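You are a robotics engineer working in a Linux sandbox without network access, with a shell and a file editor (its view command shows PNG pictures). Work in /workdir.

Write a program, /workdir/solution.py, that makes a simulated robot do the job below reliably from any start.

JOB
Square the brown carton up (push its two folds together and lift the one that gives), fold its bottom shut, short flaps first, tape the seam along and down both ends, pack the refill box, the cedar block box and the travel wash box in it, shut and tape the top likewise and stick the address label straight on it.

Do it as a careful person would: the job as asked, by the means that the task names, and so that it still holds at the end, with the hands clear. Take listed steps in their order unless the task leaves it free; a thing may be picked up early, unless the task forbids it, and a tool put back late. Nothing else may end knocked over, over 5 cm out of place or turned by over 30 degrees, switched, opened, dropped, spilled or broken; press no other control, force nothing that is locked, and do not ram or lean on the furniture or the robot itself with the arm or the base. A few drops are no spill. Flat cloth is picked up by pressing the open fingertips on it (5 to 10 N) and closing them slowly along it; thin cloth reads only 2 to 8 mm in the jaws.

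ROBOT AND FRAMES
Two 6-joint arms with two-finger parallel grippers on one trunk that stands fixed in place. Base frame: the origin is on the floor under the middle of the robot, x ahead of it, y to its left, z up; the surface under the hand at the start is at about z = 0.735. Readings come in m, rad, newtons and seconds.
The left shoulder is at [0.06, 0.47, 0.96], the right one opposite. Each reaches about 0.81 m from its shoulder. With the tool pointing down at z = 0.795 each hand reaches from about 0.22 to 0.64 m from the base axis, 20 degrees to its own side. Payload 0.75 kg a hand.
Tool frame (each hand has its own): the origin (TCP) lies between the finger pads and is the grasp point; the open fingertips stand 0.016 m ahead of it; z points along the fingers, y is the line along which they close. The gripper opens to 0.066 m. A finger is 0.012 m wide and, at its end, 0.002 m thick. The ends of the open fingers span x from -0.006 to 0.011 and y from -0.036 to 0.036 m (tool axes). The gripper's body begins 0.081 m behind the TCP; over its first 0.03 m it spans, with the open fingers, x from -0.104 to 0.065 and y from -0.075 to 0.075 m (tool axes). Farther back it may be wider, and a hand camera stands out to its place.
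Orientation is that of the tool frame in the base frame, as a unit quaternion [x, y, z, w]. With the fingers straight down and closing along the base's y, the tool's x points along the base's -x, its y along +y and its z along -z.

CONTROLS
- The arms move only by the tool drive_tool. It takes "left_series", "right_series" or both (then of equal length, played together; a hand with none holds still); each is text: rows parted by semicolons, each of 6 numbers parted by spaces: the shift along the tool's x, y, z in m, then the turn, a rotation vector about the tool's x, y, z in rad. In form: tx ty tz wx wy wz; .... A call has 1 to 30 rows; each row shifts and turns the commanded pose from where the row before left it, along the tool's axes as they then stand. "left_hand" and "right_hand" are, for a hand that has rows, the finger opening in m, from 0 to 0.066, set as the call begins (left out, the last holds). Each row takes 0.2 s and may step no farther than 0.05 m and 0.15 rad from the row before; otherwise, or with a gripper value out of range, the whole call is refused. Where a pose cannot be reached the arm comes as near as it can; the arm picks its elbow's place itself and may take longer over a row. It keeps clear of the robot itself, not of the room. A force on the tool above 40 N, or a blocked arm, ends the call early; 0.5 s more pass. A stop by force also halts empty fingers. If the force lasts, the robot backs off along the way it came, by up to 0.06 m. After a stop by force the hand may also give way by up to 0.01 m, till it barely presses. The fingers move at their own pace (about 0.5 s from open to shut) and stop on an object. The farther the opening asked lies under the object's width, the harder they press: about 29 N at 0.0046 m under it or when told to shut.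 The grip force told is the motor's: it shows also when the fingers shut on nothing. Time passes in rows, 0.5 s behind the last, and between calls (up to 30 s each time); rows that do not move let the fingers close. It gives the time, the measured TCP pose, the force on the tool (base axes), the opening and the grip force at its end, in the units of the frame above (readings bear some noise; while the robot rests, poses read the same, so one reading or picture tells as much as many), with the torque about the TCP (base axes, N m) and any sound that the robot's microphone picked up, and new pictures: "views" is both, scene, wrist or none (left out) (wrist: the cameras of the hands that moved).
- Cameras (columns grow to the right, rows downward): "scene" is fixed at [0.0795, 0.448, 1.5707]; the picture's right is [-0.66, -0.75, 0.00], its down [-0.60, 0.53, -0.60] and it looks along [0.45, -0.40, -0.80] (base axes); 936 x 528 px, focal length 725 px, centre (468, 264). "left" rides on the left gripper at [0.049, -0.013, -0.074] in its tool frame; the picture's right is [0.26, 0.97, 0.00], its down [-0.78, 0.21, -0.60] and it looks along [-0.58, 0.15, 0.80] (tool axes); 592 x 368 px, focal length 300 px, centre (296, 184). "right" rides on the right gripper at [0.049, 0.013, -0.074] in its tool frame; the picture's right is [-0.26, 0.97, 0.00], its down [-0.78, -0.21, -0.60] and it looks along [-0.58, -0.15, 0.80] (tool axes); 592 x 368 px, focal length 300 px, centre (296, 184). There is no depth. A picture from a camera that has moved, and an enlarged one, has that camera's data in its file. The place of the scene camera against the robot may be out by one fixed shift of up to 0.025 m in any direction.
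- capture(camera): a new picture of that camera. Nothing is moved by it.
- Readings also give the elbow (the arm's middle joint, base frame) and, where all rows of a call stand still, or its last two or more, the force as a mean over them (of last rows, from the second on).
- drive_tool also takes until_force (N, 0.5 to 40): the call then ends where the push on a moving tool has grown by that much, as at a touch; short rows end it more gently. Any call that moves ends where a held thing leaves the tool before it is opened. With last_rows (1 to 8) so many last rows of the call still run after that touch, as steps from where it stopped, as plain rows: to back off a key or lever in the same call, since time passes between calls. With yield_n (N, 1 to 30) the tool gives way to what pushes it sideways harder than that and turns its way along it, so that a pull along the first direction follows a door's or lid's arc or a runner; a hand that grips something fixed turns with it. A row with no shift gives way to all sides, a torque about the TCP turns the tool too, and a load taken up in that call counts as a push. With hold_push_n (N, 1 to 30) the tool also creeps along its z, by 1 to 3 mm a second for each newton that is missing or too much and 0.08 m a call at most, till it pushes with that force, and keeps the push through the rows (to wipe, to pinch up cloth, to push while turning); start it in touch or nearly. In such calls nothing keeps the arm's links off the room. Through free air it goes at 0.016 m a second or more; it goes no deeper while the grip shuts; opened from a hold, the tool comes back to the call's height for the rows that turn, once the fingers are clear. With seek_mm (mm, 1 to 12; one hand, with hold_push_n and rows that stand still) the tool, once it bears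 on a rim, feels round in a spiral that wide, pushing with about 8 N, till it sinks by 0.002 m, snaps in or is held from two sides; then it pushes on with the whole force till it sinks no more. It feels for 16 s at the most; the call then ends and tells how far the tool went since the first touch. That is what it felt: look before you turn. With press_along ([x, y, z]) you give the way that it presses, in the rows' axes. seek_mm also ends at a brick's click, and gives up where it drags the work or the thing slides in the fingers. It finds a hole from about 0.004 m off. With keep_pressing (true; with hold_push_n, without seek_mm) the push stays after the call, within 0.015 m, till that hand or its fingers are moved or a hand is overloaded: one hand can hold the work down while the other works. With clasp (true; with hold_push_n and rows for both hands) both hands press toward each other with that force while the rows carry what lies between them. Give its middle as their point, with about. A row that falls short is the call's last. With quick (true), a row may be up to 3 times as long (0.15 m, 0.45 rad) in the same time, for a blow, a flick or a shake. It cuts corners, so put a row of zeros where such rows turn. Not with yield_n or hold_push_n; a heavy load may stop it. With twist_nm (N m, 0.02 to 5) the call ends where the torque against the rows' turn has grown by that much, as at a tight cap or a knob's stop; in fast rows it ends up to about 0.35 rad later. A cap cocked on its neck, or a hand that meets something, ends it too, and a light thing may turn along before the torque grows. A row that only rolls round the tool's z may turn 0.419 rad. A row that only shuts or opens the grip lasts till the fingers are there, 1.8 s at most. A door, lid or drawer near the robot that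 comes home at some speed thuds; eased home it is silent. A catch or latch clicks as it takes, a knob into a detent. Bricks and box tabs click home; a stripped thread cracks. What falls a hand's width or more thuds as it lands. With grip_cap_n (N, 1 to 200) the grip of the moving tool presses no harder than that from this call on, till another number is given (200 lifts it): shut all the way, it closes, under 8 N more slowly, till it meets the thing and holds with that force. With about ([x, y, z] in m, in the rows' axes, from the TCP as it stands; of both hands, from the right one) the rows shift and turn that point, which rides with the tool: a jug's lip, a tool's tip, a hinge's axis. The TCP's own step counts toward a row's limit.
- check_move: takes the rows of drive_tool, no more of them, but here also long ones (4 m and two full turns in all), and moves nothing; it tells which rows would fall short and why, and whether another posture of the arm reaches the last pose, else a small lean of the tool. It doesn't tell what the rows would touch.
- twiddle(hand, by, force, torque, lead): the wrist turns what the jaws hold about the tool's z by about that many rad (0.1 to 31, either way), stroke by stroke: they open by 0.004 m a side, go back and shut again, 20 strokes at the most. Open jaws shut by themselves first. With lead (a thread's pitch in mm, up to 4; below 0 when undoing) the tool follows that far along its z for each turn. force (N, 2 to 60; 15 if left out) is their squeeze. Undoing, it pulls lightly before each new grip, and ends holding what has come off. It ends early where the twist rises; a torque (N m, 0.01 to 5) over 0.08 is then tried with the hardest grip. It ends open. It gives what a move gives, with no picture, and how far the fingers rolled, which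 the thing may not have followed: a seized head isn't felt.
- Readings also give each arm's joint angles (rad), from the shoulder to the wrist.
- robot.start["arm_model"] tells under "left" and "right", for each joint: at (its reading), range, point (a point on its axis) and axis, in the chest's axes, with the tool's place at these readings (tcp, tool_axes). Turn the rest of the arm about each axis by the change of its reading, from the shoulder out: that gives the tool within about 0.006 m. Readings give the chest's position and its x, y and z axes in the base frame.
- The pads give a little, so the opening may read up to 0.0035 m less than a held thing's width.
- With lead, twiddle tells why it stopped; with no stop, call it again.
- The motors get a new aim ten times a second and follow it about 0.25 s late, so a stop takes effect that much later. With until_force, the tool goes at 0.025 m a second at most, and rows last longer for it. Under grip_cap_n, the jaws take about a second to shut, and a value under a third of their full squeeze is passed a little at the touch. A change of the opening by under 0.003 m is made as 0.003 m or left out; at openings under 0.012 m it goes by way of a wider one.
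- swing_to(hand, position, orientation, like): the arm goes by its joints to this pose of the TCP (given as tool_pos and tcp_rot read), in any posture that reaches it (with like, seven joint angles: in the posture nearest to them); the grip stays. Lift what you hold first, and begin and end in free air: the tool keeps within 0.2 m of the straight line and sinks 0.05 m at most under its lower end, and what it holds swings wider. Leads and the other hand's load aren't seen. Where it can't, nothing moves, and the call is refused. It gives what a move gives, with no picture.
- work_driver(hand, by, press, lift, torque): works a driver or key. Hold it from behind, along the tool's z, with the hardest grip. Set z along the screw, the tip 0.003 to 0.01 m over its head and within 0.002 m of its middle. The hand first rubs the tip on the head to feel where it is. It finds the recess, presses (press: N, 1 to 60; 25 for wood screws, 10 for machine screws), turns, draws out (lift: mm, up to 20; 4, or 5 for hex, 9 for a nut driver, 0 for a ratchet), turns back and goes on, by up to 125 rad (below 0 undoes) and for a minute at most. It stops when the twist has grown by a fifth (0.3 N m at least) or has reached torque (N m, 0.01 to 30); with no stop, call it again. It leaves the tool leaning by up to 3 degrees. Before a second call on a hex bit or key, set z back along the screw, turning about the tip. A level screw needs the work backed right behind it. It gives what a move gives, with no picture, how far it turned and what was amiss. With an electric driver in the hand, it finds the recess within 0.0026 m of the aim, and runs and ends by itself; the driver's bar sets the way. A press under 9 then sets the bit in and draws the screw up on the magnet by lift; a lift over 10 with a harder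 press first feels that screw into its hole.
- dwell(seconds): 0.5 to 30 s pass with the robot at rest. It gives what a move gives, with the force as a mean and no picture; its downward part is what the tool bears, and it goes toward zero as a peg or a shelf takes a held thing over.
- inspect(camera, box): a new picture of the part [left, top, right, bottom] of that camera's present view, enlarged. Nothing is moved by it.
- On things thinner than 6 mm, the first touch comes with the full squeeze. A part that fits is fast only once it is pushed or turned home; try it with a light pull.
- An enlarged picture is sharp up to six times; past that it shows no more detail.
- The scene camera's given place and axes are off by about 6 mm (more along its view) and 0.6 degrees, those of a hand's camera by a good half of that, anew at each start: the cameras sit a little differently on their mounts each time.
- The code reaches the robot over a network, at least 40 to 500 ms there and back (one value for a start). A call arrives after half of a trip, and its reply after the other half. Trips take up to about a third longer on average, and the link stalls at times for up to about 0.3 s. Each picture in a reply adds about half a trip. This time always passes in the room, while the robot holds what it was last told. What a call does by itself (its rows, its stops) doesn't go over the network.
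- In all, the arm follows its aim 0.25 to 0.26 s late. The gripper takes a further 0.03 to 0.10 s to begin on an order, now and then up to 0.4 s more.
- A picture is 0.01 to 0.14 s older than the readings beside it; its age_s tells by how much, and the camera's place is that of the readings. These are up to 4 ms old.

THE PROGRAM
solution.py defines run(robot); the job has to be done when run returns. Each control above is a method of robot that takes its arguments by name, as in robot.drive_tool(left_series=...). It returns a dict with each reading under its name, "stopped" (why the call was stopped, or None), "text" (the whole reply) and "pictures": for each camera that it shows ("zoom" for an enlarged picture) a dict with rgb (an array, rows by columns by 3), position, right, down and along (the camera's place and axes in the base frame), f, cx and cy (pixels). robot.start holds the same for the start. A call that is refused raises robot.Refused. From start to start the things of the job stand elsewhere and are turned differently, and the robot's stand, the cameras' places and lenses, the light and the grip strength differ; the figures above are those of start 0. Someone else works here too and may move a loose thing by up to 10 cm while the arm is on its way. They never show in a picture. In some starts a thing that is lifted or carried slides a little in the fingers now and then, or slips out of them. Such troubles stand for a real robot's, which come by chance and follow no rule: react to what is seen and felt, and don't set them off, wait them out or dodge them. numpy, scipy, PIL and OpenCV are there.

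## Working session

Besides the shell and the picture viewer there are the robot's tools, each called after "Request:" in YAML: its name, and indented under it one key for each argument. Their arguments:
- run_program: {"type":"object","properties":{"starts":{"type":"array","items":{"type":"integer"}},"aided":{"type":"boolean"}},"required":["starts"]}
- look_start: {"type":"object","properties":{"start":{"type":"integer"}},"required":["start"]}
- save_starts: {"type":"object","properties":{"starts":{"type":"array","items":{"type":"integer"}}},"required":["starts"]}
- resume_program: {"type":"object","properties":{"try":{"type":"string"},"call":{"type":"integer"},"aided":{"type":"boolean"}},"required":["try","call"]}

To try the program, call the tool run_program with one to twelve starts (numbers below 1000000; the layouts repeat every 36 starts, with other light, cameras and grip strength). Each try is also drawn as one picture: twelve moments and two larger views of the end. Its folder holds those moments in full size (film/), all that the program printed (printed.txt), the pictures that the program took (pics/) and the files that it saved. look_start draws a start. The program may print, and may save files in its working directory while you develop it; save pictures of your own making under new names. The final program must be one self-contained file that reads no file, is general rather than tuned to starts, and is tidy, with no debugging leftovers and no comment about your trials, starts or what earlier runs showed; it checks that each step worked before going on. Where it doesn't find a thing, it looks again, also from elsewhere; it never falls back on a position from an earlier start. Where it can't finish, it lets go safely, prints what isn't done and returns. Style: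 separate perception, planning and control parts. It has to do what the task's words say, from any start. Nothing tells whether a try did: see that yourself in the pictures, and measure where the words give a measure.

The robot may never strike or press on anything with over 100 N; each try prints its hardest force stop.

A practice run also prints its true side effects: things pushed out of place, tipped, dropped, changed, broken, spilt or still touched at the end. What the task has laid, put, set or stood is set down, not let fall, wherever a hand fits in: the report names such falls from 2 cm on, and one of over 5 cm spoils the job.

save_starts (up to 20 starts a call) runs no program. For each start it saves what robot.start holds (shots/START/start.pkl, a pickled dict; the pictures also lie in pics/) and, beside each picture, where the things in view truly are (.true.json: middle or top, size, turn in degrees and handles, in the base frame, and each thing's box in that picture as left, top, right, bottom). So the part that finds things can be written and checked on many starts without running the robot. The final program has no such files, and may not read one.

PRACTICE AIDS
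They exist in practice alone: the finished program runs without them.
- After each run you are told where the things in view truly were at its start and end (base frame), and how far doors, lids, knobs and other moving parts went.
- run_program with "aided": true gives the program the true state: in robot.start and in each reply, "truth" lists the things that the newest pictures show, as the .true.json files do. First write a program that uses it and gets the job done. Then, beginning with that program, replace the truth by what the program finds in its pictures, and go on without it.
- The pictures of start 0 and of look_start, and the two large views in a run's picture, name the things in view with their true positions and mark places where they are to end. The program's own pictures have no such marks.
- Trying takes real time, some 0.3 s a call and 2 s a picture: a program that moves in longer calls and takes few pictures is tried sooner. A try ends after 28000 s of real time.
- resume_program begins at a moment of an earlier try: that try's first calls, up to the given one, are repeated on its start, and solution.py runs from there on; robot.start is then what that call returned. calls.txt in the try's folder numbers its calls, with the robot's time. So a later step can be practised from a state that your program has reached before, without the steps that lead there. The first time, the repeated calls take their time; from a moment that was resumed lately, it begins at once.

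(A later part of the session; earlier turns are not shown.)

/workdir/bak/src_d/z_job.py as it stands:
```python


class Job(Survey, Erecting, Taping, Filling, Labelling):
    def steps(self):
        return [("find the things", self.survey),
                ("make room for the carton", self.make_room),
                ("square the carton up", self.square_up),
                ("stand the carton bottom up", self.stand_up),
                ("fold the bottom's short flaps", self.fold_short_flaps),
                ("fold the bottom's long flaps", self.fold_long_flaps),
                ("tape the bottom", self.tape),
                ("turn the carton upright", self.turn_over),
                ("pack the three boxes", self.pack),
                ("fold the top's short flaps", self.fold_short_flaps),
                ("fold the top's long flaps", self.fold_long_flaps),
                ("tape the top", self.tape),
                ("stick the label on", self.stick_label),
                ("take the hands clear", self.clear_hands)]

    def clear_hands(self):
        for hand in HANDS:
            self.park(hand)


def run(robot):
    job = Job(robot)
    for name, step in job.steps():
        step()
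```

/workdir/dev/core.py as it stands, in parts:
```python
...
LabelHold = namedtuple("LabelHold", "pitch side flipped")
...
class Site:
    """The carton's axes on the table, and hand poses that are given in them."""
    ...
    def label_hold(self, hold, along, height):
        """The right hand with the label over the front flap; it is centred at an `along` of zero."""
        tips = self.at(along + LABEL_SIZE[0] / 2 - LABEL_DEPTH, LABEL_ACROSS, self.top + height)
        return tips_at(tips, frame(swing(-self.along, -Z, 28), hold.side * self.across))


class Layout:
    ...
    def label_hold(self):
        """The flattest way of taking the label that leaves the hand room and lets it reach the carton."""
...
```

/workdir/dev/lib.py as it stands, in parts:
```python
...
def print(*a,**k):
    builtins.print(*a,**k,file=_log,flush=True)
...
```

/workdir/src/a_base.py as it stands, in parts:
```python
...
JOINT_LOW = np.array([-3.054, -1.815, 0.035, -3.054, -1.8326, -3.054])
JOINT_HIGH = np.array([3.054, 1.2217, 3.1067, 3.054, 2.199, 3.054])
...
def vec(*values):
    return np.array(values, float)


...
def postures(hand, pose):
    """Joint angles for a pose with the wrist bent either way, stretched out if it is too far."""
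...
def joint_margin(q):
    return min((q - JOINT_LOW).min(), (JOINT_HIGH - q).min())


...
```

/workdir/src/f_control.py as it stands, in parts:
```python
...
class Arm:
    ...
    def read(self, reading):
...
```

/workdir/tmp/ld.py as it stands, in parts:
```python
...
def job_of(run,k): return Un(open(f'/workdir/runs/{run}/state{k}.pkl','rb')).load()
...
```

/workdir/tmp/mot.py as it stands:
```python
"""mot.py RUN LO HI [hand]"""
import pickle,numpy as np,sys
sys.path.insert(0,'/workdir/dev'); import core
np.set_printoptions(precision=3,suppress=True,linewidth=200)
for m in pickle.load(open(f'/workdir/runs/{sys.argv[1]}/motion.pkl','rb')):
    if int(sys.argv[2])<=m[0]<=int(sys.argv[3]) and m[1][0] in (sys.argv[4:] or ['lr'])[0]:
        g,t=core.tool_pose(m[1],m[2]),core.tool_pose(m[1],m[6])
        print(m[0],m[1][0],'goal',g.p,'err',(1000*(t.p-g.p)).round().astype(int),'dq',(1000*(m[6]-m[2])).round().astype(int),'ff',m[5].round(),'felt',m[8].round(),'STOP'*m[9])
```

```bash
cd /workdir && sed -n 372,402p runs/099_start284/log.txt | cut -c1-260; python3 tmp/mot.py 099_start284 958 972 | cut -c1-220; sed -n 112,182p src/e_poses.py
```

```text
916   see l car 0.87(-1 4 2) [94  0 60  0 60]
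917   see r none ['carton']
922 astride [2.2 -1.3 3.8] [-2.1 4.7 3.1] C[0.311, -0.072, 0.802] y143 t90 bbf=90 ftf=-1 lbf=90 ltf=126 lw=87 rtf=128
   STOP 923 stopped in row 1 (right hand): the held thing left the tool; the commanded pose is now the
925 squeeze 16.5 3.6 15.4 3.3 C[0.307, -0.071, 0.802] y142 t90 bbf=90 fbf=90 ftf=-1 lbf=90 ltf=162 lw=87 rtf=158
928 creased C[0.307, -0.071, 0.802] y142 t90 bbf=90 ftf=-1 lbf=90 ltf=93 lw=87 rtf=90
934   see l car 0.97(0 -1 0) [93 -1 91  0 91]
=== 9 fold the top's short flaps done: call 934 t 1282 cpu 2
934 centre [3.4 8.9 79.9] 
937   see l car 0.89(-0 -1 0) [93 -1 91  0 91]
948   see l car 0.87(0 -0 0) [93 -1 91  0 91]
951   see r car 0.89(1 1 0) [93 -1 91  0 91]
956   see l car 0.96(-1 0 1) [93 -1 91  0 91]
961 end pinch -1 0 2.2 [0.7 -0.9 -2.5] 
966 crease 74 2.2 [0.9 -0.2 -3.5] [-0.8 0.1 -2.3] C[0.316, -0.062, 0.802] y146 t90 bbf=90 btf=-1 fbf=90 ftf=75 lbf=90 ltf=93 lw=87 rbf=90 rtf=90
   !! 968 left hand out of reach, approached as far as the arm can: row 3 (row 3: the arm would meet the robot's body; short by 0.009 m and 0.0 rad)
TROUBLE 968 step 10 the left hand was stopped on its way ['fold_long_flaps', 'crease_long_flap', 'move', 'move_both']
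975   after C[0.322, -0.059, 0.802] y148 t90 []
978   see r car 0.84 [93 -1 91  0 91]
982   see l car 0.86(-0 1 -0) [93 -1 91  0 91]
983 restore 0 True [345.2 -356.1 -1.32] [342.4 -353.7 -1.31] 
986   see r car 0.72(-0 1 -0) [93 -1 91  0 91]
993   see l car? 0.32
996   see l car 0.73(1 1 -0) [93 -1 96  0 91]
999   see l car? 0.33
1004 end pinch -1 0 0.0 [0.8 0.8 -2.4] 
1010 crease 74 0.0 [-2.0 -0.8 -0.3] [-0.6 -1.3 -4.6] C[0.322, -0.059, 0.802] y148 t90 bbf=90 btf=-1 ftf=82 lbf=90 ltf=93 lw=87 rbf=90 rtf=90
1013 let go C[0.323, -0.058, 0.802] y147 t90 bbf=90 btf=-1 ftf=78 lbf=90 ltf=93 lw=87 rbf=90 rtf=91
1015 flat [29.9 -23.3 -2.2] C[0.324, -0.058, 0.802] y147 t90 bbf=90 btf=-1 ftf=90 lbf=90 ltf=93 lw=87 rbf=90 rtf=91
1018 rest C[0.324, -0.058, 0.802] y147 t90 bbf=90 btf=-1 ftf=52 lbf=90 ltf=93 lw=87 rbf=90 rtf=91
1021   see r car 1.00(0 3 0) [93 49 91  0 91]
958 l goal [0.171 0.02  0.959] err [-2 -2  2] dq [ 3 -2 -7  6 -1 -8] ff [0. 0. 0.] felt [-0. -2. -2.] 
959 l goal [0.171 0.02  0.959] err [ 0  1 -2] dq [ 1  4  4 -4  3 11] ff [0. 0. 0.] felt [-0. -1.  3.] 
960 l goal [ 0.216 -0.011  0.924] err [ 1  1 -2] dq [-3  2  2 -1 -3  5] ff [0. 0. 0.] felt [-1.  3.  3.] 
961 l goal [ 0.216 -0.011  0.924] err [ 1 -1 -3] dq [-3  7 -2 -5 -3  7] ff [0. 0. 0.] felt [-1.  3.  1.] 
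962 l goal [0.243 0.037 0.878] err [ 1 -1 -2] dq [ 1  5 -6  6 -3 -5] ff [0. 0. 0.] felt [ 1. -0.  5.] 
963 r goal [ 0.368 -0.034  0.921] err [ 2 -2  1] dq [-6 -4  4  0 -3 -5] ff [0. 0. 0.] felt [0. 0. 1.] 
964 r goal [ 0.368 -0.034  0.921] err [0 1 0] dq [  2   9 -14   0  13   3] ff [0. 0. 0.] felt [-4. -5. -1.] 
965 r goal [ 0.368 -0.034  0.901] err [-1  0 -2] dq [ 2  4  0 -2  1  5] ff [ 1.  1. -4.] felt [1. 1. 8.] 
967 l goal [0.243 0.037 0.878] err [-1 -2  5] dq [  0   1  -4 -10  18  10] ff [0. 0. 0.] felt [-2.  4. 10.] 
968 l goal [0.211 0.08  0.924] err [ 18 -28 -34] dq [ -49  175 -127  -63   30   43] ff [0. 0. 0.] felt [ 2. -3. -3.] 
969 l goal [0.23  0.052 0.89 ] err [-1 -1  4] dq [ 7 -5 -1  6  6 -2] ff [0. 0. 0.] felt [ 1. -1. -3.] 
969 r goal [ 0.368 -0.034  0.901] err [-1  0 -3] dq [ 2  5  2 -2 -2  4] ff [0. 0. 0.] felt [-2. -3.  3.] 
970 l goal [0.202 0.092 1.02 ] err [-6  1  9] dq [ 22 -23   6  18  18 -12] ff [0. 0. 0.] felt [ 1. -0. -4.] 
971 r goal [ 0.368 -0.037  1.023] err [-1  2 -6] dq [  5   6   9  -4 -11   0] ff [0. 0. 0.] felt [-1. -2. -3.] 
        spread = WIDE_OPEN / 2 * swing(inward, Z, tilt) * (hand == "right")
        return tips_at(self.at(along, 0, height) + spread, chisel(inward, tilt, -X))

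    def flap_pinch(self, hinge, pitch, lean=28):
        """On the middle of a long flap that points to the robot at a pitch of 0, and up at 90."""
        to_hinge = swing(self.across, -Z, pitch)
        return Pose(hinge - 0.053 * to_hinge, frame(swing(to_hinge, self.along, lean), -self.along))

    def short_flap_pad(self, hand, angle, radius, gap, tilt, opening):
        """The pad of the outer finger on the outside of a short flap that is folded by `angle`."""
        inward = -MIRROR[hand] * self.along
        pad = (self.at(MIRROR[hand] * (HALF_LENGTH + CARD / 2), 0, self.short_hinge)
               + radius * swing(Z, inward, angle) + gap * swing(-inward, Z, angle))
        return tips_at(pad + opening / 2 * swing(inward, Z, tilt), self.over_end(hand, tilt))

    def over_end(self, hand, tilt):
        return chisel(-MIRROR[hand] * self.along, tilt, -MIRROR[hand] * self.across, 13 * (hand == "right"))

    def astride_end(self, hand, inset, height):
        """The open fingers astride an end wall."""
        tips = self.at(MIRROR[hand] * (HALF_LENGTH + CARD / 2 - inset), 0.012, self.short_hinge + height)
        return tips_at(tips, self.over_end(hand, 0))

    def end_pinch(self, side, angle):
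        """On the near end of the front (-1) or back (1) long flap, which is folded by `angle`."""
        flap = swing(Z, -side * self.across, angle)
        tips = self.at(0.021 - HALF_LENGTH, side * (HALF_WIDTH + CARD / 2), self.long_hinge) + 0.05 * flap
        return tips_at(tips, frame(swing(-flap, self.along, 67), flap))

    def long_flap_press(self, side, angle, height=0.0):
        """The shut right fingers on the front (-1) or back (1) long flap."""
        inward = -side * self.across
        tips = (self.at(0.03, side * HALF_WIDTH, self.long_hinge + height) + 0.055 * swing(Z, inward, angle)
                + CARD * swing(-inward, Z, angle))
        return tips_at(tips, chisel(self.across, 12, self.along, 5))

    def astride_seam(self, along, across, height, lean=35):
        """The left hand from the near end, one finger on each long flap."""
        return tips_at(self.at(along, across, self.top + height), frame(swing(-Z, self.along, lean), self.along))

    def side_hold(self, along, across, height):
        """The left hand from behind the carton, out of the tape gun's way."""
        return tips_at(self.at(along, across, self.top + height), frame(swing(-Z, -self.across, 45), Z))

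    def roller(self, gun, along, across, height, lean, roll):
        """The hand that holds the gun, by its roller's place; the handle leans back by `lean`, aside by `roll`."""
        forward, back = swing(-Z, -self.along, lean), swing(self.along, -Z, lean)
        orientation = turn(np.radians(roll) * back) @ frame(np.cross(forward, back), forward) @ gun.R.T
        roller = self.at(along, across, self.top + height)
        return Pose(roller - orientation @ (gun.p + gun.R @ GUN_ROLLER), orientation)

    def clasp(self, hand, height, turned, gap=0.0):
        """Shut fingers on the middle of a long wall, rolled with the carton."""
        inward = MIRROR[hand] * self.across
        roll = np.radians(MIRROR[hand] * (turned + (88 if hand == "left" else -92)))
        return tips_at(self.at(0, 0, height) - (HALF_WIDTH + CARD + gap) * inward,
                       frame(swing(inward, -Z, 10), -Z) @ spin(2, roll))

    def inside(self, slew, lean, along, height):
        """The left hand along the open carton's diagonal, given by the middle of the gripper's rail."""
        orientation = slanted(swing(self.along, -self.across, slew), lean)
        return Pose(self.at(along, 0, height) + 0.091 * orientation[:, 2], orientation)

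    def label_hold(self, hold, along, height):
        """The right hand with the label over the front flap; it is centred at an `along` of zero."""
        tips = self.at(along + LABEL_SIZE[0] / 2 - LABEL_DEPTH, LABEL_ACROSS, self.top + height)
        return tips_at(tips, frame(swing(-self.along, -Z, 28), hold.side * self.across))


class Layout:
    """Decides where the things have to lie for the work, and how to take them."""
```

```bash
cd /workdir && sed -n 625,960p src/g_steps.py
```

```text
class Taping(Handling, Folding):
    """Runs the tape gun up the far end, along the seam and down the near end."""

    def roller_place(self, site):
        gun = compose(self.arms["right"].pose, self.gun_in_hand)
        return site.local(gun.p + gun.R @ GUN_ROLLER) - site.top * Z

    def gun_at(self, site, along, height, lean):
        """The gun is tipped aside, the more the weaker the grip, so that its push keeps it on its stop in the jaws."""
        roll = np.interp(lean, (-68, -33, 13, 39), (np.interp(self.gun_grip, (23, 31), (18, 12.5)), 8.5, 7, 5))
        return site.roller(self.gun_in_hand, along, self.stroke.across, height, lean, roll)

    def roll_to(self, site, along, height, lean, **options):
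        self.control.move("right", self.gun_at(site, along, height, lean), **{"speed": 0.008, "turning": 0.06, **options})
        dev("  roll", "%.0f %.0f %.0f" % (1000 * along, 1000 * height, lean), (1000 * self.roller_place(site)).round().astype(int), "P", site.local(site.centre + self.arms["right"].push).round().astype(int), "rips", self.control.sounds.count("rip"), "w", self.arms["right"].opening, "%.0f" % self.arms["right"].squeeze, gun_truth(site))

    def roll_on_wall(self, site, along, heights, lean):
        """Rolls along an end wall, harder until the tape is heard to run on from its start; gives the last aim."""
        inward, sounds = -np.sign(along), self.control.sounds
        before = max(sounds.count("rip"), 1)
        for height in heights:
            while True:
                self.roll_to(site, along, height + self.gun_give(site), lean)
                enough = self.stroke.push if sounds.count("rip") > before else 4.8
                if inward * self.arms["right"].push @ site.along > enough or abs(along) < 0.075:
                    break
                along += 0.007 * inward
        return along

    def gun_give(self, site):
        """Against a wall the gun turns in the jaws: its roller sinks about as far as it seems to be in the wall."""
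        return np.clip(HALF_LENGTH + CARD + ROLLER_RADIUS - abs(self.roller_place(site)[0]), 0, 0.025)

    def roll_on_top(self, site, along, lean):
        """Rolls along the top, aimed just under where the roller bears; gives how far it has sunk."""
        before = self.roller_place(site)[2]
        self.roll_to(site, along, np.clip(before - 0.003, -0.015, 0.025), lean, force=-7 * Z)
        return before - self.roller_place(site)[2]

    def steady_carton(self, site, across, force):
        self.control.move("left", site.side_hold(0.025, across, 0.02))
        self.control.settle("left")
        self.control.move("left", site.side_hold(0.025, across, 0.004), speed=0.01)
        self.control.stay(["left"], 3, force={"left": -force * Z})

    def lift_left_hand(self):
        self.control.stay(["left"], 2, force={"left": NO_FORCE})
        self.control.shift("left", 0.025 * Z, speed=0.015)

    def fetch_gun(self):
        """Takes the gun, lets it sag to its stop in the jaws, and shows it to the left hand's camera."""
        control, arm, site = self.control, self.arms["right"], self.site()
        self.take_gun()
        control.shift("right", 0.04 * Z)
        control.grip("right", 0, 5, GENTLE_GRIP)
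        control.grip("right", 0, 3)
        control.shift("right", 0.16 * Z - 0.04 * Y)
        self.gun_in_hand, self.gun_grip = GUN_IN_HAND, arm.squeeze
        control.travel("right", self.gun_at(site, 0.165, 0.05, 18))
        self.estimate.set("held gun", 0, HeldGun.SPREAD)
        gun, sightings = compose(arm.pose, GUN_IN_HAND), 0
        points = np.vstack([gun.p + block(vec(0.18, 0.08, 0.1), 0.07 * X) @ gun.R.T,
                            site.area((0.05,), (-0.075, 0.075)) + site.top * Z])
        for slew in (0, 40, 15, 55):
            view = self.eyes.look("left", points, distance=0.27, side=swing(swing(-site.along, site.across, slew), Z, 25))
            self.eyes.examine(view, ["carton"])
            sightings += self.world.find_held_gun(view, arm.pose)
            dev_seen(self.world, view, ["held gun"], ["held gun"])
            dev("held gun", sightings, self.estimate["held gun"], self.estimate.spread("held gun"))
            if sightings == 2:
                break
        self.gun_in_hand = self.world.things["held gun"].in_hand(self.estimate["held gun"])

    def tape_far_end(self, site):
        """Starts the tape on the far wall and rolls up over the edge."""
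        self.roll_to(site, 0.155, 0.045, 18)
        self.control.settle("right")
        self.roll_to(site, 0.15, -0.04, 32, speed=0.02)
        along = self.roll_on_wall(site, 0.099, (-0.045, -0.032, -0.018), 39)
        for height in np.arange(0.002, 0.06, 0.005):
            self.roll_to(site, along, height, 39)
            if height > 0.01 and self.roller_place(site)[0] < along + 0.01:
                break
        self.roll_to(site, 0.08, height, 14)

    def tape_seam(self, site):
        """Rolls along the seam until the roller drops off the near edge; gives where that is."""
        self.roll_to(site, 0.08, 0.009, 14, speed=0.005)
        for along in (0.08, 0.08, 0.07, 0.058, 0.045):
            self.roll_on_top(site, along, 13)
        self.lift_left_hand()
        self.control.move("left", site.astride_seam(-0.055, 0.01, 0.05))
        self.control.travel("left", site.side_hold(-0.04, 0.085, 0.045))
        self.steady_carton(site, 0.06, 15)
        for along, lean in ((0.02, 5), (-0.005, -5), (-0.03, -15), (-0.055, -25), (-0.075, -33)):
            self.roll_on_top(site, along, lean)
        top = self.roller_place(site)[2]
        for along in np.arange(-0.083, -0.14, -0.008):
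            self.roll_to(site, along, top - 0.003, -33)
            if self.roller_place(site)[2] < top - 0.007:
                break
        return along - 0.008, top - 0.018

    def tape_near_end(self, site, edge, height):
        """Rolls down the near wall, and tips the gun and draws it off so that its blade cuts the tape."""
        self.roll_to(site, edge, height, -48, force=NO_FORCE)
        self.lift_left_hand()
        self.steady_carton(site, 0, 22)
        self.roll_to(site, edge, height, -68)
        self.control.settle("right", tolerance=0.004)
        along = self.roll_on_wall(site, edge + 0.03, height - vec(0, 0.012, 0.024, 0.036), -68)
        cuts, height = self.control.sounds.count("snap"), height - 0.036 + self.gun_give(site)
        for along, lean in ((along, -56), (along, -48), (along, -40), (-0.14, -35), (-0.175, -30)):
            if self.control.sounds.count("snap") == cuts:
                self.roll_to(site, along, height, lean, speed=0.012)
        self.control.move("right", [self.gun_at(site, *stop) for stop in (
            (min(along, -0.15), height + 0.01, -38), (-0.17, 0.04, -30), (-0.12, 0.11, -20))], speed=0.02)

    def run_tape(self):
        """One stroke with the gun, which is then laid back."""
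        control, site = self.control, self.site()
        control.sounds.clear()
        self.stroke = STROKES[self.strokes[site.stance] % len(STROKES)]
        self.strokes[site.stance] += 1
        self.tape_far_end(site)
        self.tape_near_end(site, *self.tape_seam(site))
        dev("tape", control.sounds.count("rip"), control.sounds.count("snap"), truth=True)
        self.lift_left_hand()
        control.shift("left", 0.07 * Z + 0.08 * unit(flat(SHOULDER["left"] - site.centre)))
        self.put_gun_back()

    def taped_spots(self):
        """Looks at the carton from both ends, and tells for each spot of the seam and the ends whether tape shows."""
        taped = np.zeros(len(TAPE_SPOTS), bool)
        for hand in 2 * HANDS[::-1]:
            self.park(OTHER[hand])
            self.expect_flaps((80, 80), 91, 0.3)
            self.eyes.locate("carton", hand)
            view = self.look_along_seam(hand)
            self.expect_flaps((80, 80), 91, 0.3)
            self.eyes.examine(view, ["carton"])
            contrast = self.world.tape_contrast(view)
            dev("taped", self.flap_angle(-1), self.flap_angle(1), [int(1000 * contrast.get(spot, -0.009)) for spot in range(17)])
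            taped[[spot for spot in contrast if contrast[spot] > 0.06]] = True
            if taped.all():
                break
        return taped

    def check_tape(self):
        """Tells for each spot whether tape shows on it, and takes up how the flaps stand."""
        taped = self.taped_spots()
        if taped[:SEAM_SPOTS].sum() > 4:
            self.joined.add(self.world.carton.stance)
            self.expect_flaps((90, 90), 91, 0.02)
        else:
            self.expect_flaps((54, 54), 91, 0.15)
        if not taped.all():
            self.eyes.locate("carton", "left")
        return taped

    def tape(self):
        """Tapes until the strip is whole. After three strokes, one that ends a little high on a wall will do."""
        stance = self.world.carton.stance
        for count in itertools.count():
            if self.strokes[stance]:
                taped = self.check_tape()
                if taped.all() or (self.strokes[stance] > 2 and taped[:-2].all()):
                    return
            if count == 3:
                raise Failed("the tape does not stick all along the seam")
            self.fold_long_flaps()
            self.fetch_gun()
            self.hold_long_flaps()
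            self.run_tape()


class Filling(Handling, Folding):
    def pack(self):
        for name in PACKING:
            for _ in range(6):
                if name in self.packed:
                    break
                self.centre_carton()
                hold = self.layout.packing_hold(name)
                if hold is None:
                    self.move_box(name)
                elif self.take_box(name, "left", *hold):
                    self.put_in(name)
            if name not in self.packed:
                raise Failed(f"the {name} could not be packed")

    def put_in(self, name):
        """Lowers the held box into the carton, with the hand along its diagonal, and checks that it is there."""
        control, arm, site = self.control, self.arms["left"], self.site()
        grasp, rail, upon = PACKING[name]
        lean, along = max(grasp.lean, 12), max(rail, -0.02)
        floor = 0.008 + max([0] + [2 * self.world.things[other].height + 0.002 for other in upon])

        def tips_over(height, lean=grasp.lean, along=rail):
            return site.inside(31, lean, along, floor + height + 0.107 * np.cos(np.radians(lean)))

        control.travel("left", site.inside(40, 12, -0.02, 0.385))
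        control.move("left", site.inside(40, 12, -0.02, 0.24))
        control.settle("left")
        control.move("left", site.inside(40, 12, -0.02, 0.197), speed=0.01)
        dev("rail", site.local(arm.pose.p) - site.local(arm.aim.p), arm.felt[2], arm.opening)
        control.move("left", site.inside(31, lean, along, 0.197), turning=0.06)
        if self.packed_anyhow:
            control.lower_onto("left", tips_over(0.012))
        else:
            control.move("left", tips_over(0.04, lean, along), speed=0.01)
            control.move("left", tips_over(0.03), speed=0.01, turning=0.06)
            control.move("left", tips_over(0.012), speed=0.005)
        dev("floor", site.local(arm.pose.p) - site.local(arm.aim.p), arm.felt[2], arm.opening, truth=True)
        arm.carry(None)
        control.grip("left", arm.opening + 0.013, 3)
        control.move("left", [shifted(arm.aim, 0.038 * Z), site.inside(31, lean, along, 0.2),
                              site.inside(31, lean, along, 0.36)], speed=0.015, hold=1)
        self.expect_flaps((0, 0), 0)
        self.eyes.locate("carton", "left")
        if not self.is_packed(name):
            self.world.lose(name, site.centre)
            if self.eyes.search(name):
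                raise Failed(f"the {name} lies beside the carton")
            self.world.stop_seeking(name)
        self.packed.add(name)

    def is_packed(self, name):
        """Tells whether a box shows in the open carton; from straight above, glare may hide its colour."""
        for tilt in (0, 18, -18):
            site = self.site()
            view = self.eyes.look("left", site.area((-0.09, 0.09), (-0.05, 0.05)) + 0.1 * Z, distance=0.26,
                                  side=swing(Z, -site.along, tilt))
            self.eyes.examine(view, ["carton"], may_have_moved=False)
            dev("packed", name, [self.world.seen_inside(view, other) for other in PACKING], box_truth(name, site))
            if self.world.seen_inside(view, name) > 0.06:
                return True
        return False


class Labelling(Workbench):
    def take_label(self, hold):
        """Pinches the label's free edge, peels it off the feeder and brings it over the carton."""
        control, arm = self.control, self.arms["right"]
        slope = np.tan(np.radians(hold.pitch))

        def pose(depth, height):
            return label_grasp(self.world.place("label"), hold, depth, height)

        self.approach("right", "label", lambda: pose(-0.02, 0.06), grip=0.03, flipped=hold.flipped)
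        control.move("right", pose(-0.015, 0.02 * slope), speed=0.015)
        control.settle("right")
        control.move("right", pose(LABEL_DEPTH, -0.003 * slope), speed=0.008)
        control.settle("right")
        control.move("right", pose(LABEL_DEPTH, 0.018 * slope), grip=0, speed=0.002, hold=4)
        dev("label", hold, arm.opening, arm.squeeze)
        arm.carry("label", [vec(0, 0, 0.04, 0.05), vec(0, 0, 0.08, 0.06)])
        self.world.known.add("label")
        control.move("right", [pose(0.002, 0.005 + 0.018 * slope), pose(-0.008, 0.025)], speed=0.004)
        control.move("right", [pose(-0.008, 0.06), pose(0, LABEL_LIFT)], speed=0.008)
        dev_zoom(arm.tips, 0.15)
        control.travel("right", self.site().label_hold(hold, 0, 0.15))
        self.estimate.loosen("label", [0.004, 0.004, 0.04])
        if self.eyes.examine(self.eyes.zoom(self.world.corners("label")), ["label"], least=GOOD, may_have_moved=False):
            arm.carry(None)
            raise Failed("the label stayed on the feeder")

    def dab(self, site, along):
        pose = site.astride_seam(along, LABEL_ACROSS, 0.002, 28)
        self.control.move("left", [shifted(pose, 0.02 * Z), pose], speed=0.01)
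        self.control.stay(["left"], 3, force={"left": -8 * Z})

    def lift_finger(self):
        self.control.stay(["left"], 1, force={"left": NO_FORCE})
        self.control.shift("left", 0.02 * Z)

    def lay_label(self, hold):
        """Lowers the label's far end onto the carton, has the left hand stick that down, and lets go."""
        control = self.control
        self.approach("left", "carton", lambda: self.site().astride_seam(-0.11, LABEL_ACROSS, 0.07, 28), grip=0)
        site = self.site()
        control.travel("right", site.label_hold(hold, 0, 0.15))
        control.move("right", site.label_hold(hold, -0.022, 0.09))
        control.settle("right")
        stops = (-0.022, 0.07), (-0.01, 0.05), (-0.004, 0.035), (0, 0.02), (0, 0.013)
        control.move("right", [site.label_hold(hold, *stop) for stop in stops], speed=0.005)
        self.arms["right"].carry(None)
        self.label_laid = True
        self.estimate.set("stuck label", np.r_[site.at(0, LABEL_ACROSS, 0)[:2], site.state[2]], [0.015, 0.015, 0.15])
        self.dab(site, -0.04)
        dev_zoom(site.at(0, 0, 0.15), 0.15)
        control.grip("right", 0.01, 3)
        control.move("right", site.label_hold(hold, 0.03, 0.016), speed=0.005)
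        control.move("right", site.label_hold(hold, 0.05, 0.08))
        self.park("right")
        self.lift_finger()

    def stick_label(self):
        if self.label_laid:
            self.approach("left", "carton", lambda: self.site().astride_seam(-0.04, LABEL_ACROSS, 0.07, 28), grip=0)
        else:
            if not self.arms["right"].cargo:
                self.eyes.locate("carton", "right")
                self.label_hold = self.layout.label_hold()
                self.take_label(self.label_hold)
            self.lay_label(self.label_hold)
        site = self.site()
        for along in (0, 0.04):
            self.dab(site, along)
            self.lift_finger()
        self.control.shift("left", 0.07 * Z - 0.03 * site.along)
        self.check_label()

    def check_label(self):
        self.world.known.add("stuck label")
        try:
            self.eyes.locate("stuck label", "left")
        except Failed:
            self.world.known.discard("stuck label")
            self.label_laid = False
            raise
        self.eyes.examine(self.control.capture("left"), ["carton"], may_have_moved=False)
        askew = np.degrees(wrap(self.estimate["stuck label"][2] - self.estimate["carton"][2], np.pi))
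        dev("stuck", self.site().local(self.world.place("stuck label").p), askew, box_truth("address label", self.site()))
        if abs(askew) > 10:
            raise Failed(f"the label sticks {abs(askew):.0f} degrees askew")
```

```bash
cd /workdir && cat src/z_job.py
```

```text
class Recovering(Taping, Filling):
    """What is done between a step that went wrong and its next attempt."""

    def withdraw(self):
        """Stops pressing, puts back what is still held, and takes the hands out of the work."""
        self.control.stay(HANDS, 2, force={hand: NO_FORCE for hand in HANDS})
        for action in (self.back_out, self.put_back, self.park):
            for hand in HANDS:
                with contextlib.suppress(Failed):
                    action(hand)

    def back_out(self, hand):
        arm = self.arms[hand]
        if not arm.cargo and 0.001 < arm.opening < 0.025:
            self.control.grip(hand, 0.04)
        if self.planner.clearance(hand, arm.joints)[0] < 0.02:
            pose = backed_off(arm.pose, 0.055 - 0.04 * abs(arm.pose.R[2, 2]))
            self.control.move(hand, [pose, shifted(pose, max(TABLE + 0.29 - pose.p[2], 0) * Z)], speed=0.015)

    def put_back(self, hand):
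        arm = self.arms[hand]
        if arm.cargo == "gun" and self.gun_hung_from:
            self.lay_hanging_gun(*self.gun_hung_from)
        elif arm.cargo == "gun":
            self.put_gun_back()
        elif arm.cargo not in (None, "label"):
            self.set_down(hand, arm.origin)

    def look_again(self):
        """Finds out how the carton now stands and where fallen things lie, and brings the gun back to its place."""
        if "carton" in self.world.known and self.world.carton.stance != "lying":
            loose_flaps = (self.estimate["carton"][4:] > 0.1) & (self.world.carton.stance not in self.joined)
            self.estimate.loosen("carton", np.r_[0.015, 0.015, 0.1, 0.05, 0.3 * loose_flaps])
            for hand in HANDS[::-1]:
                if not self.arms[hand].cargo:
                    self.eyes.locate("carton", hand)
                    self.park(hand)
        for name in sorted(self.world.fallen):
            self.find_fallen(name)
        if self.gun_home is not None:
            self.restore_gun()

    def find_fallen(self, name):
        if name in PACKING and self.world.carton.stance == "upright" and self.is_packed(name):
            self.world.stop_seeking(name)
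            self.packed.add(name)
            self.packed_anyhow = True
        elif not self.eyes.search(name):
            raise Failed(f"the {name} has fallen and is not to be found")

    def restore_gun(self):
        for _ in range(6):
            gun, place = self.world.things["gun"], self.layout.gun_place(self.gun_home)
            dev("restore", gun.rest, gun.level, self.estimate["gun"], place)
            if gun.level and gun.rest == 0 and (self.gun_is_at(place, 0.02) or self.gun_is_at(self.gun_home, 0.02)):
                return
            if abs(gun.attitude[2, 2]) < 0.5:
                self.topple_gun()
            elif self.layout.can_take_gun():
                home = self.gun_home
                self.take_gun()
                self.gun_home = home
                self.control.shift("right", 0.12 * Z)
                self.put_gun_back()
            else:
                self.rehang_gun(place)
            if "gun" in self.world.fallen:
                self.find_fallen("gun")
            self.park("right")
        raise Failed("the tape gun could not be brought back to its place")

    def topple_gun(self):
        hand, poses = self.layout.toppling()
        self.control.travel(hand, poses[0], grip=0)
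        self.control.settle(hand)
        self.world.lose("gun", self.world.place("gun").p)
        self.control.move(hand, poses[1:], speed=0.01)

    def rehang_gun(self, place):
        """Lifts the gun by the end of its handle until it hangs, and lays it down at a place on its proper side."""
        control, arm = self.control, self.arms["right"]
        take, lift, lay = self.layout.hang_holds(place)

        def gun():
            return self.world.things["gun"].own_axes(self.estimate["gun"])

        control.travel("right", shifted(hang_grasp(gun(), take), 0.08 * Z), grip=0.05)
        control.stay(["right"], 1)
        self.eyes.examine(control.capture("right"), ["gun"], may_have_moved=False)
        control.move("right", shifted(hang_grasp(gun(), take), 0.05 * Z))
        control.settle("right")
        if control.move("right", hang_grasp(gun(), take), speed=0.015):
            control.settle("right")
            control.grip("right", 0, 5)
        dev("hang", take, lay, lift, arm.opening)
        if not self.holds("right", GUN_HANDLE):
            control.grip("right", 0.05)
            control.shift("right", 0.08 * Z)
            self.world.lose("gun", gun().p)
            return
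        arm.carry("gun", [np.r_[-depth * Z @ arm.aim.R, radius] for depth, radius in HANGING_BALLS], HANGING_PAYLOAD)
        self.gun_hung_from = gun(), take
        control.shift("right", lift, speed=0.015)
        dev_zoom(arm.tips - 0.15 * Z, 0.3)
        self.lay_hanging_gun(tape_gun().own_axes(place), lay)

    def lay_hanging_gun(self, gun, hold):
        """Stands the hanging gun on its roller and lowers the handle in an arc."""
        control, arm = self.control, self.arms["right"]
        control.travel("right", shifted(hang_grasp(gun, hold, 90), 0.05 * Z))
        control.settle("right")
        control.move("right", hang_grasp(gun, hold, 90), speed=0.008)
        dev_zoom(arm.tips - 0.15 * Z, 0.3)
        arm.payload = HANGING_PAYLOAD._replace(weight=2.5)
        control.move("right", [hang_grasp(gun, hold, angle) for angle in range(80, -1, -10)], speed=0.015)
        arm.carry(None)
        self.gun_hung_from = None
        self.world.lose("gun", gun.p)
        control.grip("right", 0.05)
        control.shift("right", 0.13 * Z)


class Job(Survey, Erecting, Labelling, Recovering):
    ATTEMPTS = 5

    def steps(self):
        return [("find the things", self.survey),
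                ("make room for the carton", self.make_room),
                ("square the carton up", self.square_up),
                ("stand the carton bottom up", self.stand_up),
                ("fold the bottom's short flaps", self.fold_short_flaps),
                ("fold the bottom's long flaps", self.fold_long_flaps),
                ("tape the bottom", self.tape),
                ("turn the carton upright", self.turn_over),
                ("pack the three boxes", self.pack),
                ("fold the top's short flaps", self.fold_short_flaps),
                ("fold the top's long flaps", self.fold_long_flaps),
                ("tape the top", self.tape),
                ("stick the label on", self.stick_label),
                ("take the hands clear", self.clear_hands)]

    def clear_hands(self):
        for hand in HANDS:
            self.park(hand)

    def attempt(self, step):
        """Does a step, anew after each trouble; gives the last trouble if it never worked."""
        trouble = None
        for _ in range(self.ATTEMPTS):
            try:
                if trouble:
                    self.look_again()
                step()
                return None
            except Failed as error:
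                trouble = str(error)
                dev_trouble(trouble)
                self.withdraw()
                dev_save()
        return trouble


def run(robot):
    job = Job(robot)
    steps = job.steps()
    for done, (_, step) in enumerate(steps):
        trouble = job.attempt(step)
        if trouble:
            print(f"Stopped because {trouble}. Not done: " + "; ".join(name for name, _ in steps[done:]) + ".")
            return
    print("The carton is packed, taped and labelled.")
```

```bash
cd /workdir && cat tmp/ld.py | head -40; grep -n "WORK_SPOT =\|LABEL_ACROSS\|LABEL_LIFT\|LABEL_DEPTH" src/e_poses.py | head; grep -h " label " runs/09[029]_start*/log.txt | cut -c1-120 | awk '{print $3,$4,$5}' | sort | uniq -c
```

```text
import sys,json,pickle,glob; sys.path.insert(0,'/workdir'); import build
OPT={}
exec(build.source(dev=True)); exec(open('/workdir/dev/shim.py').read())
from PIL import Image
def job_of(run,k): return Un(open(f'/workdir/runs/{run}/state{k}.pkl','rb')).load()
def view_of(st,path):
    job,pics=st[0],st[3]; cam=path.split('_')[-1][:-4]; j=json.load(open(path[:-3]+'json')); j=j.get('camera',j) if isinstance(j.get('camera'),dict) else j
    p=dict(j,rgb=np.array(Image.open(path).convert('RGB')))
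    joints={h:postures(h,PARKED[h])[0] for h in HANDS}
    if cam in HANDS:
        s=pickle.load(open('/workdir/shots/0/start.pkl','rb')); t=Pose(vec(*s[cam+'_tool_pos']),Rotation.from_quat(s[cam+'_tcp_rot']).as_matrix()); q=s['pictures'][cam]
        M=Pose(t.R.T@(vec(*q['position'])-t.p),t.R.T@frame(vec(*q['along']),vec(*q['right'])))
        R=frame(vec(*p['along']),vec(*p['right']))@M.R.T; joints[cam]=postures(cam,Pose(vec(*p['position'])-R@M.p,R))[0]
    return job.world.view(p,cam if cam in HANDS else 'scene',joints,{h:0.066 for h in HANDS})
7:WORK_SPOT = {"bottom up": vec(0.345, -0.035, np.radians(-34.5)), "upright": vec(0.355, 0, np.radians(-33))}
30:LABEL_DEPTH, LABEL_LIFT, LABEL_ACROSS = 0.019, 0.1, -0.033
177:        tips = self.at(along + LABEL_SIZE[0] / 2 - LABEL_DEPTH, LABEL_ACROSS, self.top + height)
254:            stops = ((-0.02, 0.06), (-0.015, 0.01), (LABEL_DEPTH, 0), (0, LABEL_LIFT))
      1 16 -1 0
      7 16 1 0
      1 24 1 0
      3 28 1 0
      1 28 1 1
      9 32 1 0
      2 36 -1 0
      4 36 1 0
      2 36 1 1
      5 step 12 the
     30 stick the label
```

```bash
cd /workdir && cat > tmp/t_lab.py <<'E'
exec(open('/workdir/tmp/ld.py').read())
np.set_printoptions(precision=2,suppress=True,linewidth=200)
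for st in [(0.355,0,-33),(0.315,-0.068,-33),(0.30,-0.08,-30),(0.30,-0.08,-40),(0.29,-0.09,-25),(0.33,-0.05,-40),(0.33,-0.09,-33),(0.29,-0.05,-33)]:
    site=Site(vec(st[0],st[1],np.radians(st[2])),"upright")
    for side in (1,-1):
        hold=LabelHold(16,side,0)
        Q=[postures("right",site.label_hold(hold,a,h))[0] for a,h in ((0,0.15),(0,0.12),(-0.022,0.09),(-0.01,0.05),(0,0.013),(0.05,0.08))]
        print(st,side,np.array([joint_margin(q) for q in Q]),'q3',np.array([q[3] for q in Q]),'q4',np.array([q[4] for q in Q]),'q5',np.array([q[5] for q in Q]))
print(JOINT_LOW,JOINT_HIGH)
job=job_of('099_start284',11)[0]; print(job.estimate['carton'])
E
python3 tmp/t_lab.py; sed -n '/^def postures/,/^def nearest/p' src/a_base.py; sed -n '/^def nearest_posture/,/^def [a-z]/p' src/a_base.py
```

```text
(0.355, 0, -33) 1 [0.07 0.16 0.25 0.32 0.25 0.18] q3 [1.06 1.03 1.01 0.99 0.97 1.02] q4 [1.94 1.89 1.8  1.77 1.75 1.97] q5 [2.99 2.9  2.81 2.73 2.67 2.87]
(0.355, 0, -33) -1 [0.26 0.31 0.38 0.32 0.25 0.19] q3 [1.06 1.03 1.01 0.99 0.97 1.02] q4 [1.94 1.89 1.8  1.77 1.75 1.97] q5 [-0.15 -0.25 -0.33 -0.41 -0.47 -0.27]
(0.315, -0.068, -33) 1 [0.34 0.39 0.47 0.51 0.5  0.34] q3 [0.97 0.95 0.95 0.93 0.91 0.9 ] q4 [1.86 1.81 1.72 1.69 1.66 1.86] q5 [2.71 2.64 2.58 2.5  2.43 2.56]
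(0.315, -0.068, -33) -1 [0.34 0.39 0.48 0.51 0.5  0.34] q3 [0.97 0.95 0.95 0.93 0.91 0.9 ] q4 [1.86 1.81 1.72 1.69 1.66 1.86] q5 [-0.43 -0.5  -0.56 -0.64 -0.71 -0.58]
(0.3, -0.08, -30) 1 [0.31 0.36 0.45 0.49 0.52 0.32] q3 [0.94 0.92 0.92 0.9  0.88 0.87] q4 [1.89 1.84 1.75 1.71 1.68 1.88] q5 [2.67 2.6  2.54 2.45 2.39 2.52]
(0.3, -0.08, -30) -1 [0.31 0.36 0.45 0.49 0.52 0.32] q3 [0.94 0.92 0.92 0.9  0.88 0.87] q4 [1.89 1.84 1.75 1.71 1.68 1.88] q5 [-0.47 -0.54 -0.61 -0.69 -0.75 -0.62]
(0.3, -0.08, -40) 1 [0.37 0.44 0.5  0.59 0.63 0.49] q3 [0.99 0.98 0.99 0.98 0.97 0.92] q4 [1.73 1.68 1.59 1.55 1.52 1.71] q5 [2.68 2.61 2.55 2.46 2.38 2.51]
(0.3, -0.08, -40) -1 [0.47 0.52 0.61 0.64 0.63 0.49] q3 [0.99 0.98 0.99 0.98 0.97 0.92] q4 [1.73 1.68 1.59 1.55 1.52 1.71] q5 [-0.46 -0.53 -0.59 -0.68 -0.76 -0.64]
(0.29, -0.09, -25) 1 [0.24 0.29 0.39 0.43 0.46 0.25] q3 [0.91 0.89 0.88 0.85 0.83 0.84] q4 [1.96 1.91 1.81 1.77 1.73 1.95] q5 [2.63 2.56 2.5  2.42 2.35 2.49]
(0.29, -0.09, -25) -1 [0.24 0.29 0.39 0.43 0.46 0.25] q3 [0.91 0.89 0.88 0.85 0.83 0.84] q4 [1.96 1.91 1.81 1.77 1.73 1.95] q5 [-0.51 -0.58 -0.65 -0.72 -0.79 -0.65]
(0.33, -0.05, -40) 1 [0.28 0.36 0.41 0.5  0.52 0.45] q3 [1.01 1.   1.01 0.99 0.98 0.95] q4 [1.75 1.71 1.62 1.59 1.56 1.75] q5 [2.77 2.7  2.64 2.55 2.48 2.6 ]
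(0.33, -0.05, -40) -1 [0.45 0.49 0.58 0.59 0.52 0.45] q3 [1.01 1.   1.01 0.99 0.98 0.95] q4 [1.75 1.71 1.62 1.59 1.56 1.75] q5 [-0.37 -0.44 -0.5  -0.59 -0.66 -0.54]
(0.33, -0.09, -33) 1 [0.29 0.34 0.43 0.47 0.49 0.3 ] q3 [0.95 0.93 0.92 0.9  0.88 0.88] q4 [1.91 1.86 1.77 1.73 1.7  1.9 ] q5 [2.69 2.62 2.55 2.47 2.41 2.54]
(0.33, -0.09, -33) -1 [0.29 0.34 0.43 0.47 0.49 0.3 ] q3 [0.95 0.93 0.92 0.9  0.88 0.88] q4 [1.91 1.86 1.77 1.73 1.7  1.9 ] q5 [-0.45 -0.52 -0.59 -0.67 -0.73 -0.6 ]
(0.29, -0.05, -33) 1 [0.33 0.4  0.46 0.55 0.54 0.41] q3 [0.98 0.97 0.97 0.96 0.94 0.92] q4 [1.8  1.75 1.66 1.63 1.6  1.79] q5 [2.72 2.65 2.59 2.5  2.43 2.56]
(0.29, -0.05, -33) -1 [0.4  0.45 0.54 0.57 0.54 0.41] q3 [0.98 0.97 0.97 0.96 0.94 0.92] q4 [1.8  1.75 1.66 1.63 1.6  1.79] q5 [-0.42 -0.49 -0.55 -0.64 -0.71 -0.58]
[-3.05 -1.81  0.04 -3.05 -1.83 -3.05] [3.05 1.22 3.11 3.05 2.2  3.05]
[ 0.36  0.01 -0.56  1.62  1.57  1.59  1.57  1.59]
def postures(hand, pose):
    """Joint angles for a pose with the wrist bent either way, stretched out if it is too far."""
    side = MIRROR[hand]
    to_wrist = pose.p - HAND_LENGTH * pose.R[:, 2] - SHOULDER[hand]
    cosine = (to_wrist @ to_wrist - UPPER_ARM ** 2 - FOREARM ** 2) / (2 * UPPER_ARM * FOREARM)
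    bend = np.arccos(np.clip(cosine, -1, 0.9995))
    lean = (np.arctan2(np.hypot(*to_wrist[:2]), to_wrist[2])
            - np.arctan2(FOREARM * np.sin(bend), UPPER_ARM + FOREARM * np.cos(bend)))
    waist = bearing(to_wrist)
    m = (spin(2, waist) @ spin(1, lean + bend)).T @ pose.R
    pitch = np.arccos(np.clip(m[2, 2], -1, 1))
    first, last = np.arctan2(m[1, 2], m[0, 2]), np.arctan2(m[2, 1], -m[2, 0])
    arm = [side * waist, lean - UPPER_ARM_BEND, bend + UPPER_ARM_BEND]
    return [vec(*arm, side * first, pitch, side * last),
            vec(*arm, side * wrap(first + np.pi), -pitch, side * wrap(last + np.pi))]


def nearest_posture(hand, pose, near):
def nearest_posture(hand, pose, near):
    return min(postures(hand, pose), key=lambda q: np.abs(q - near).sum())


def joint_margin(q):
```

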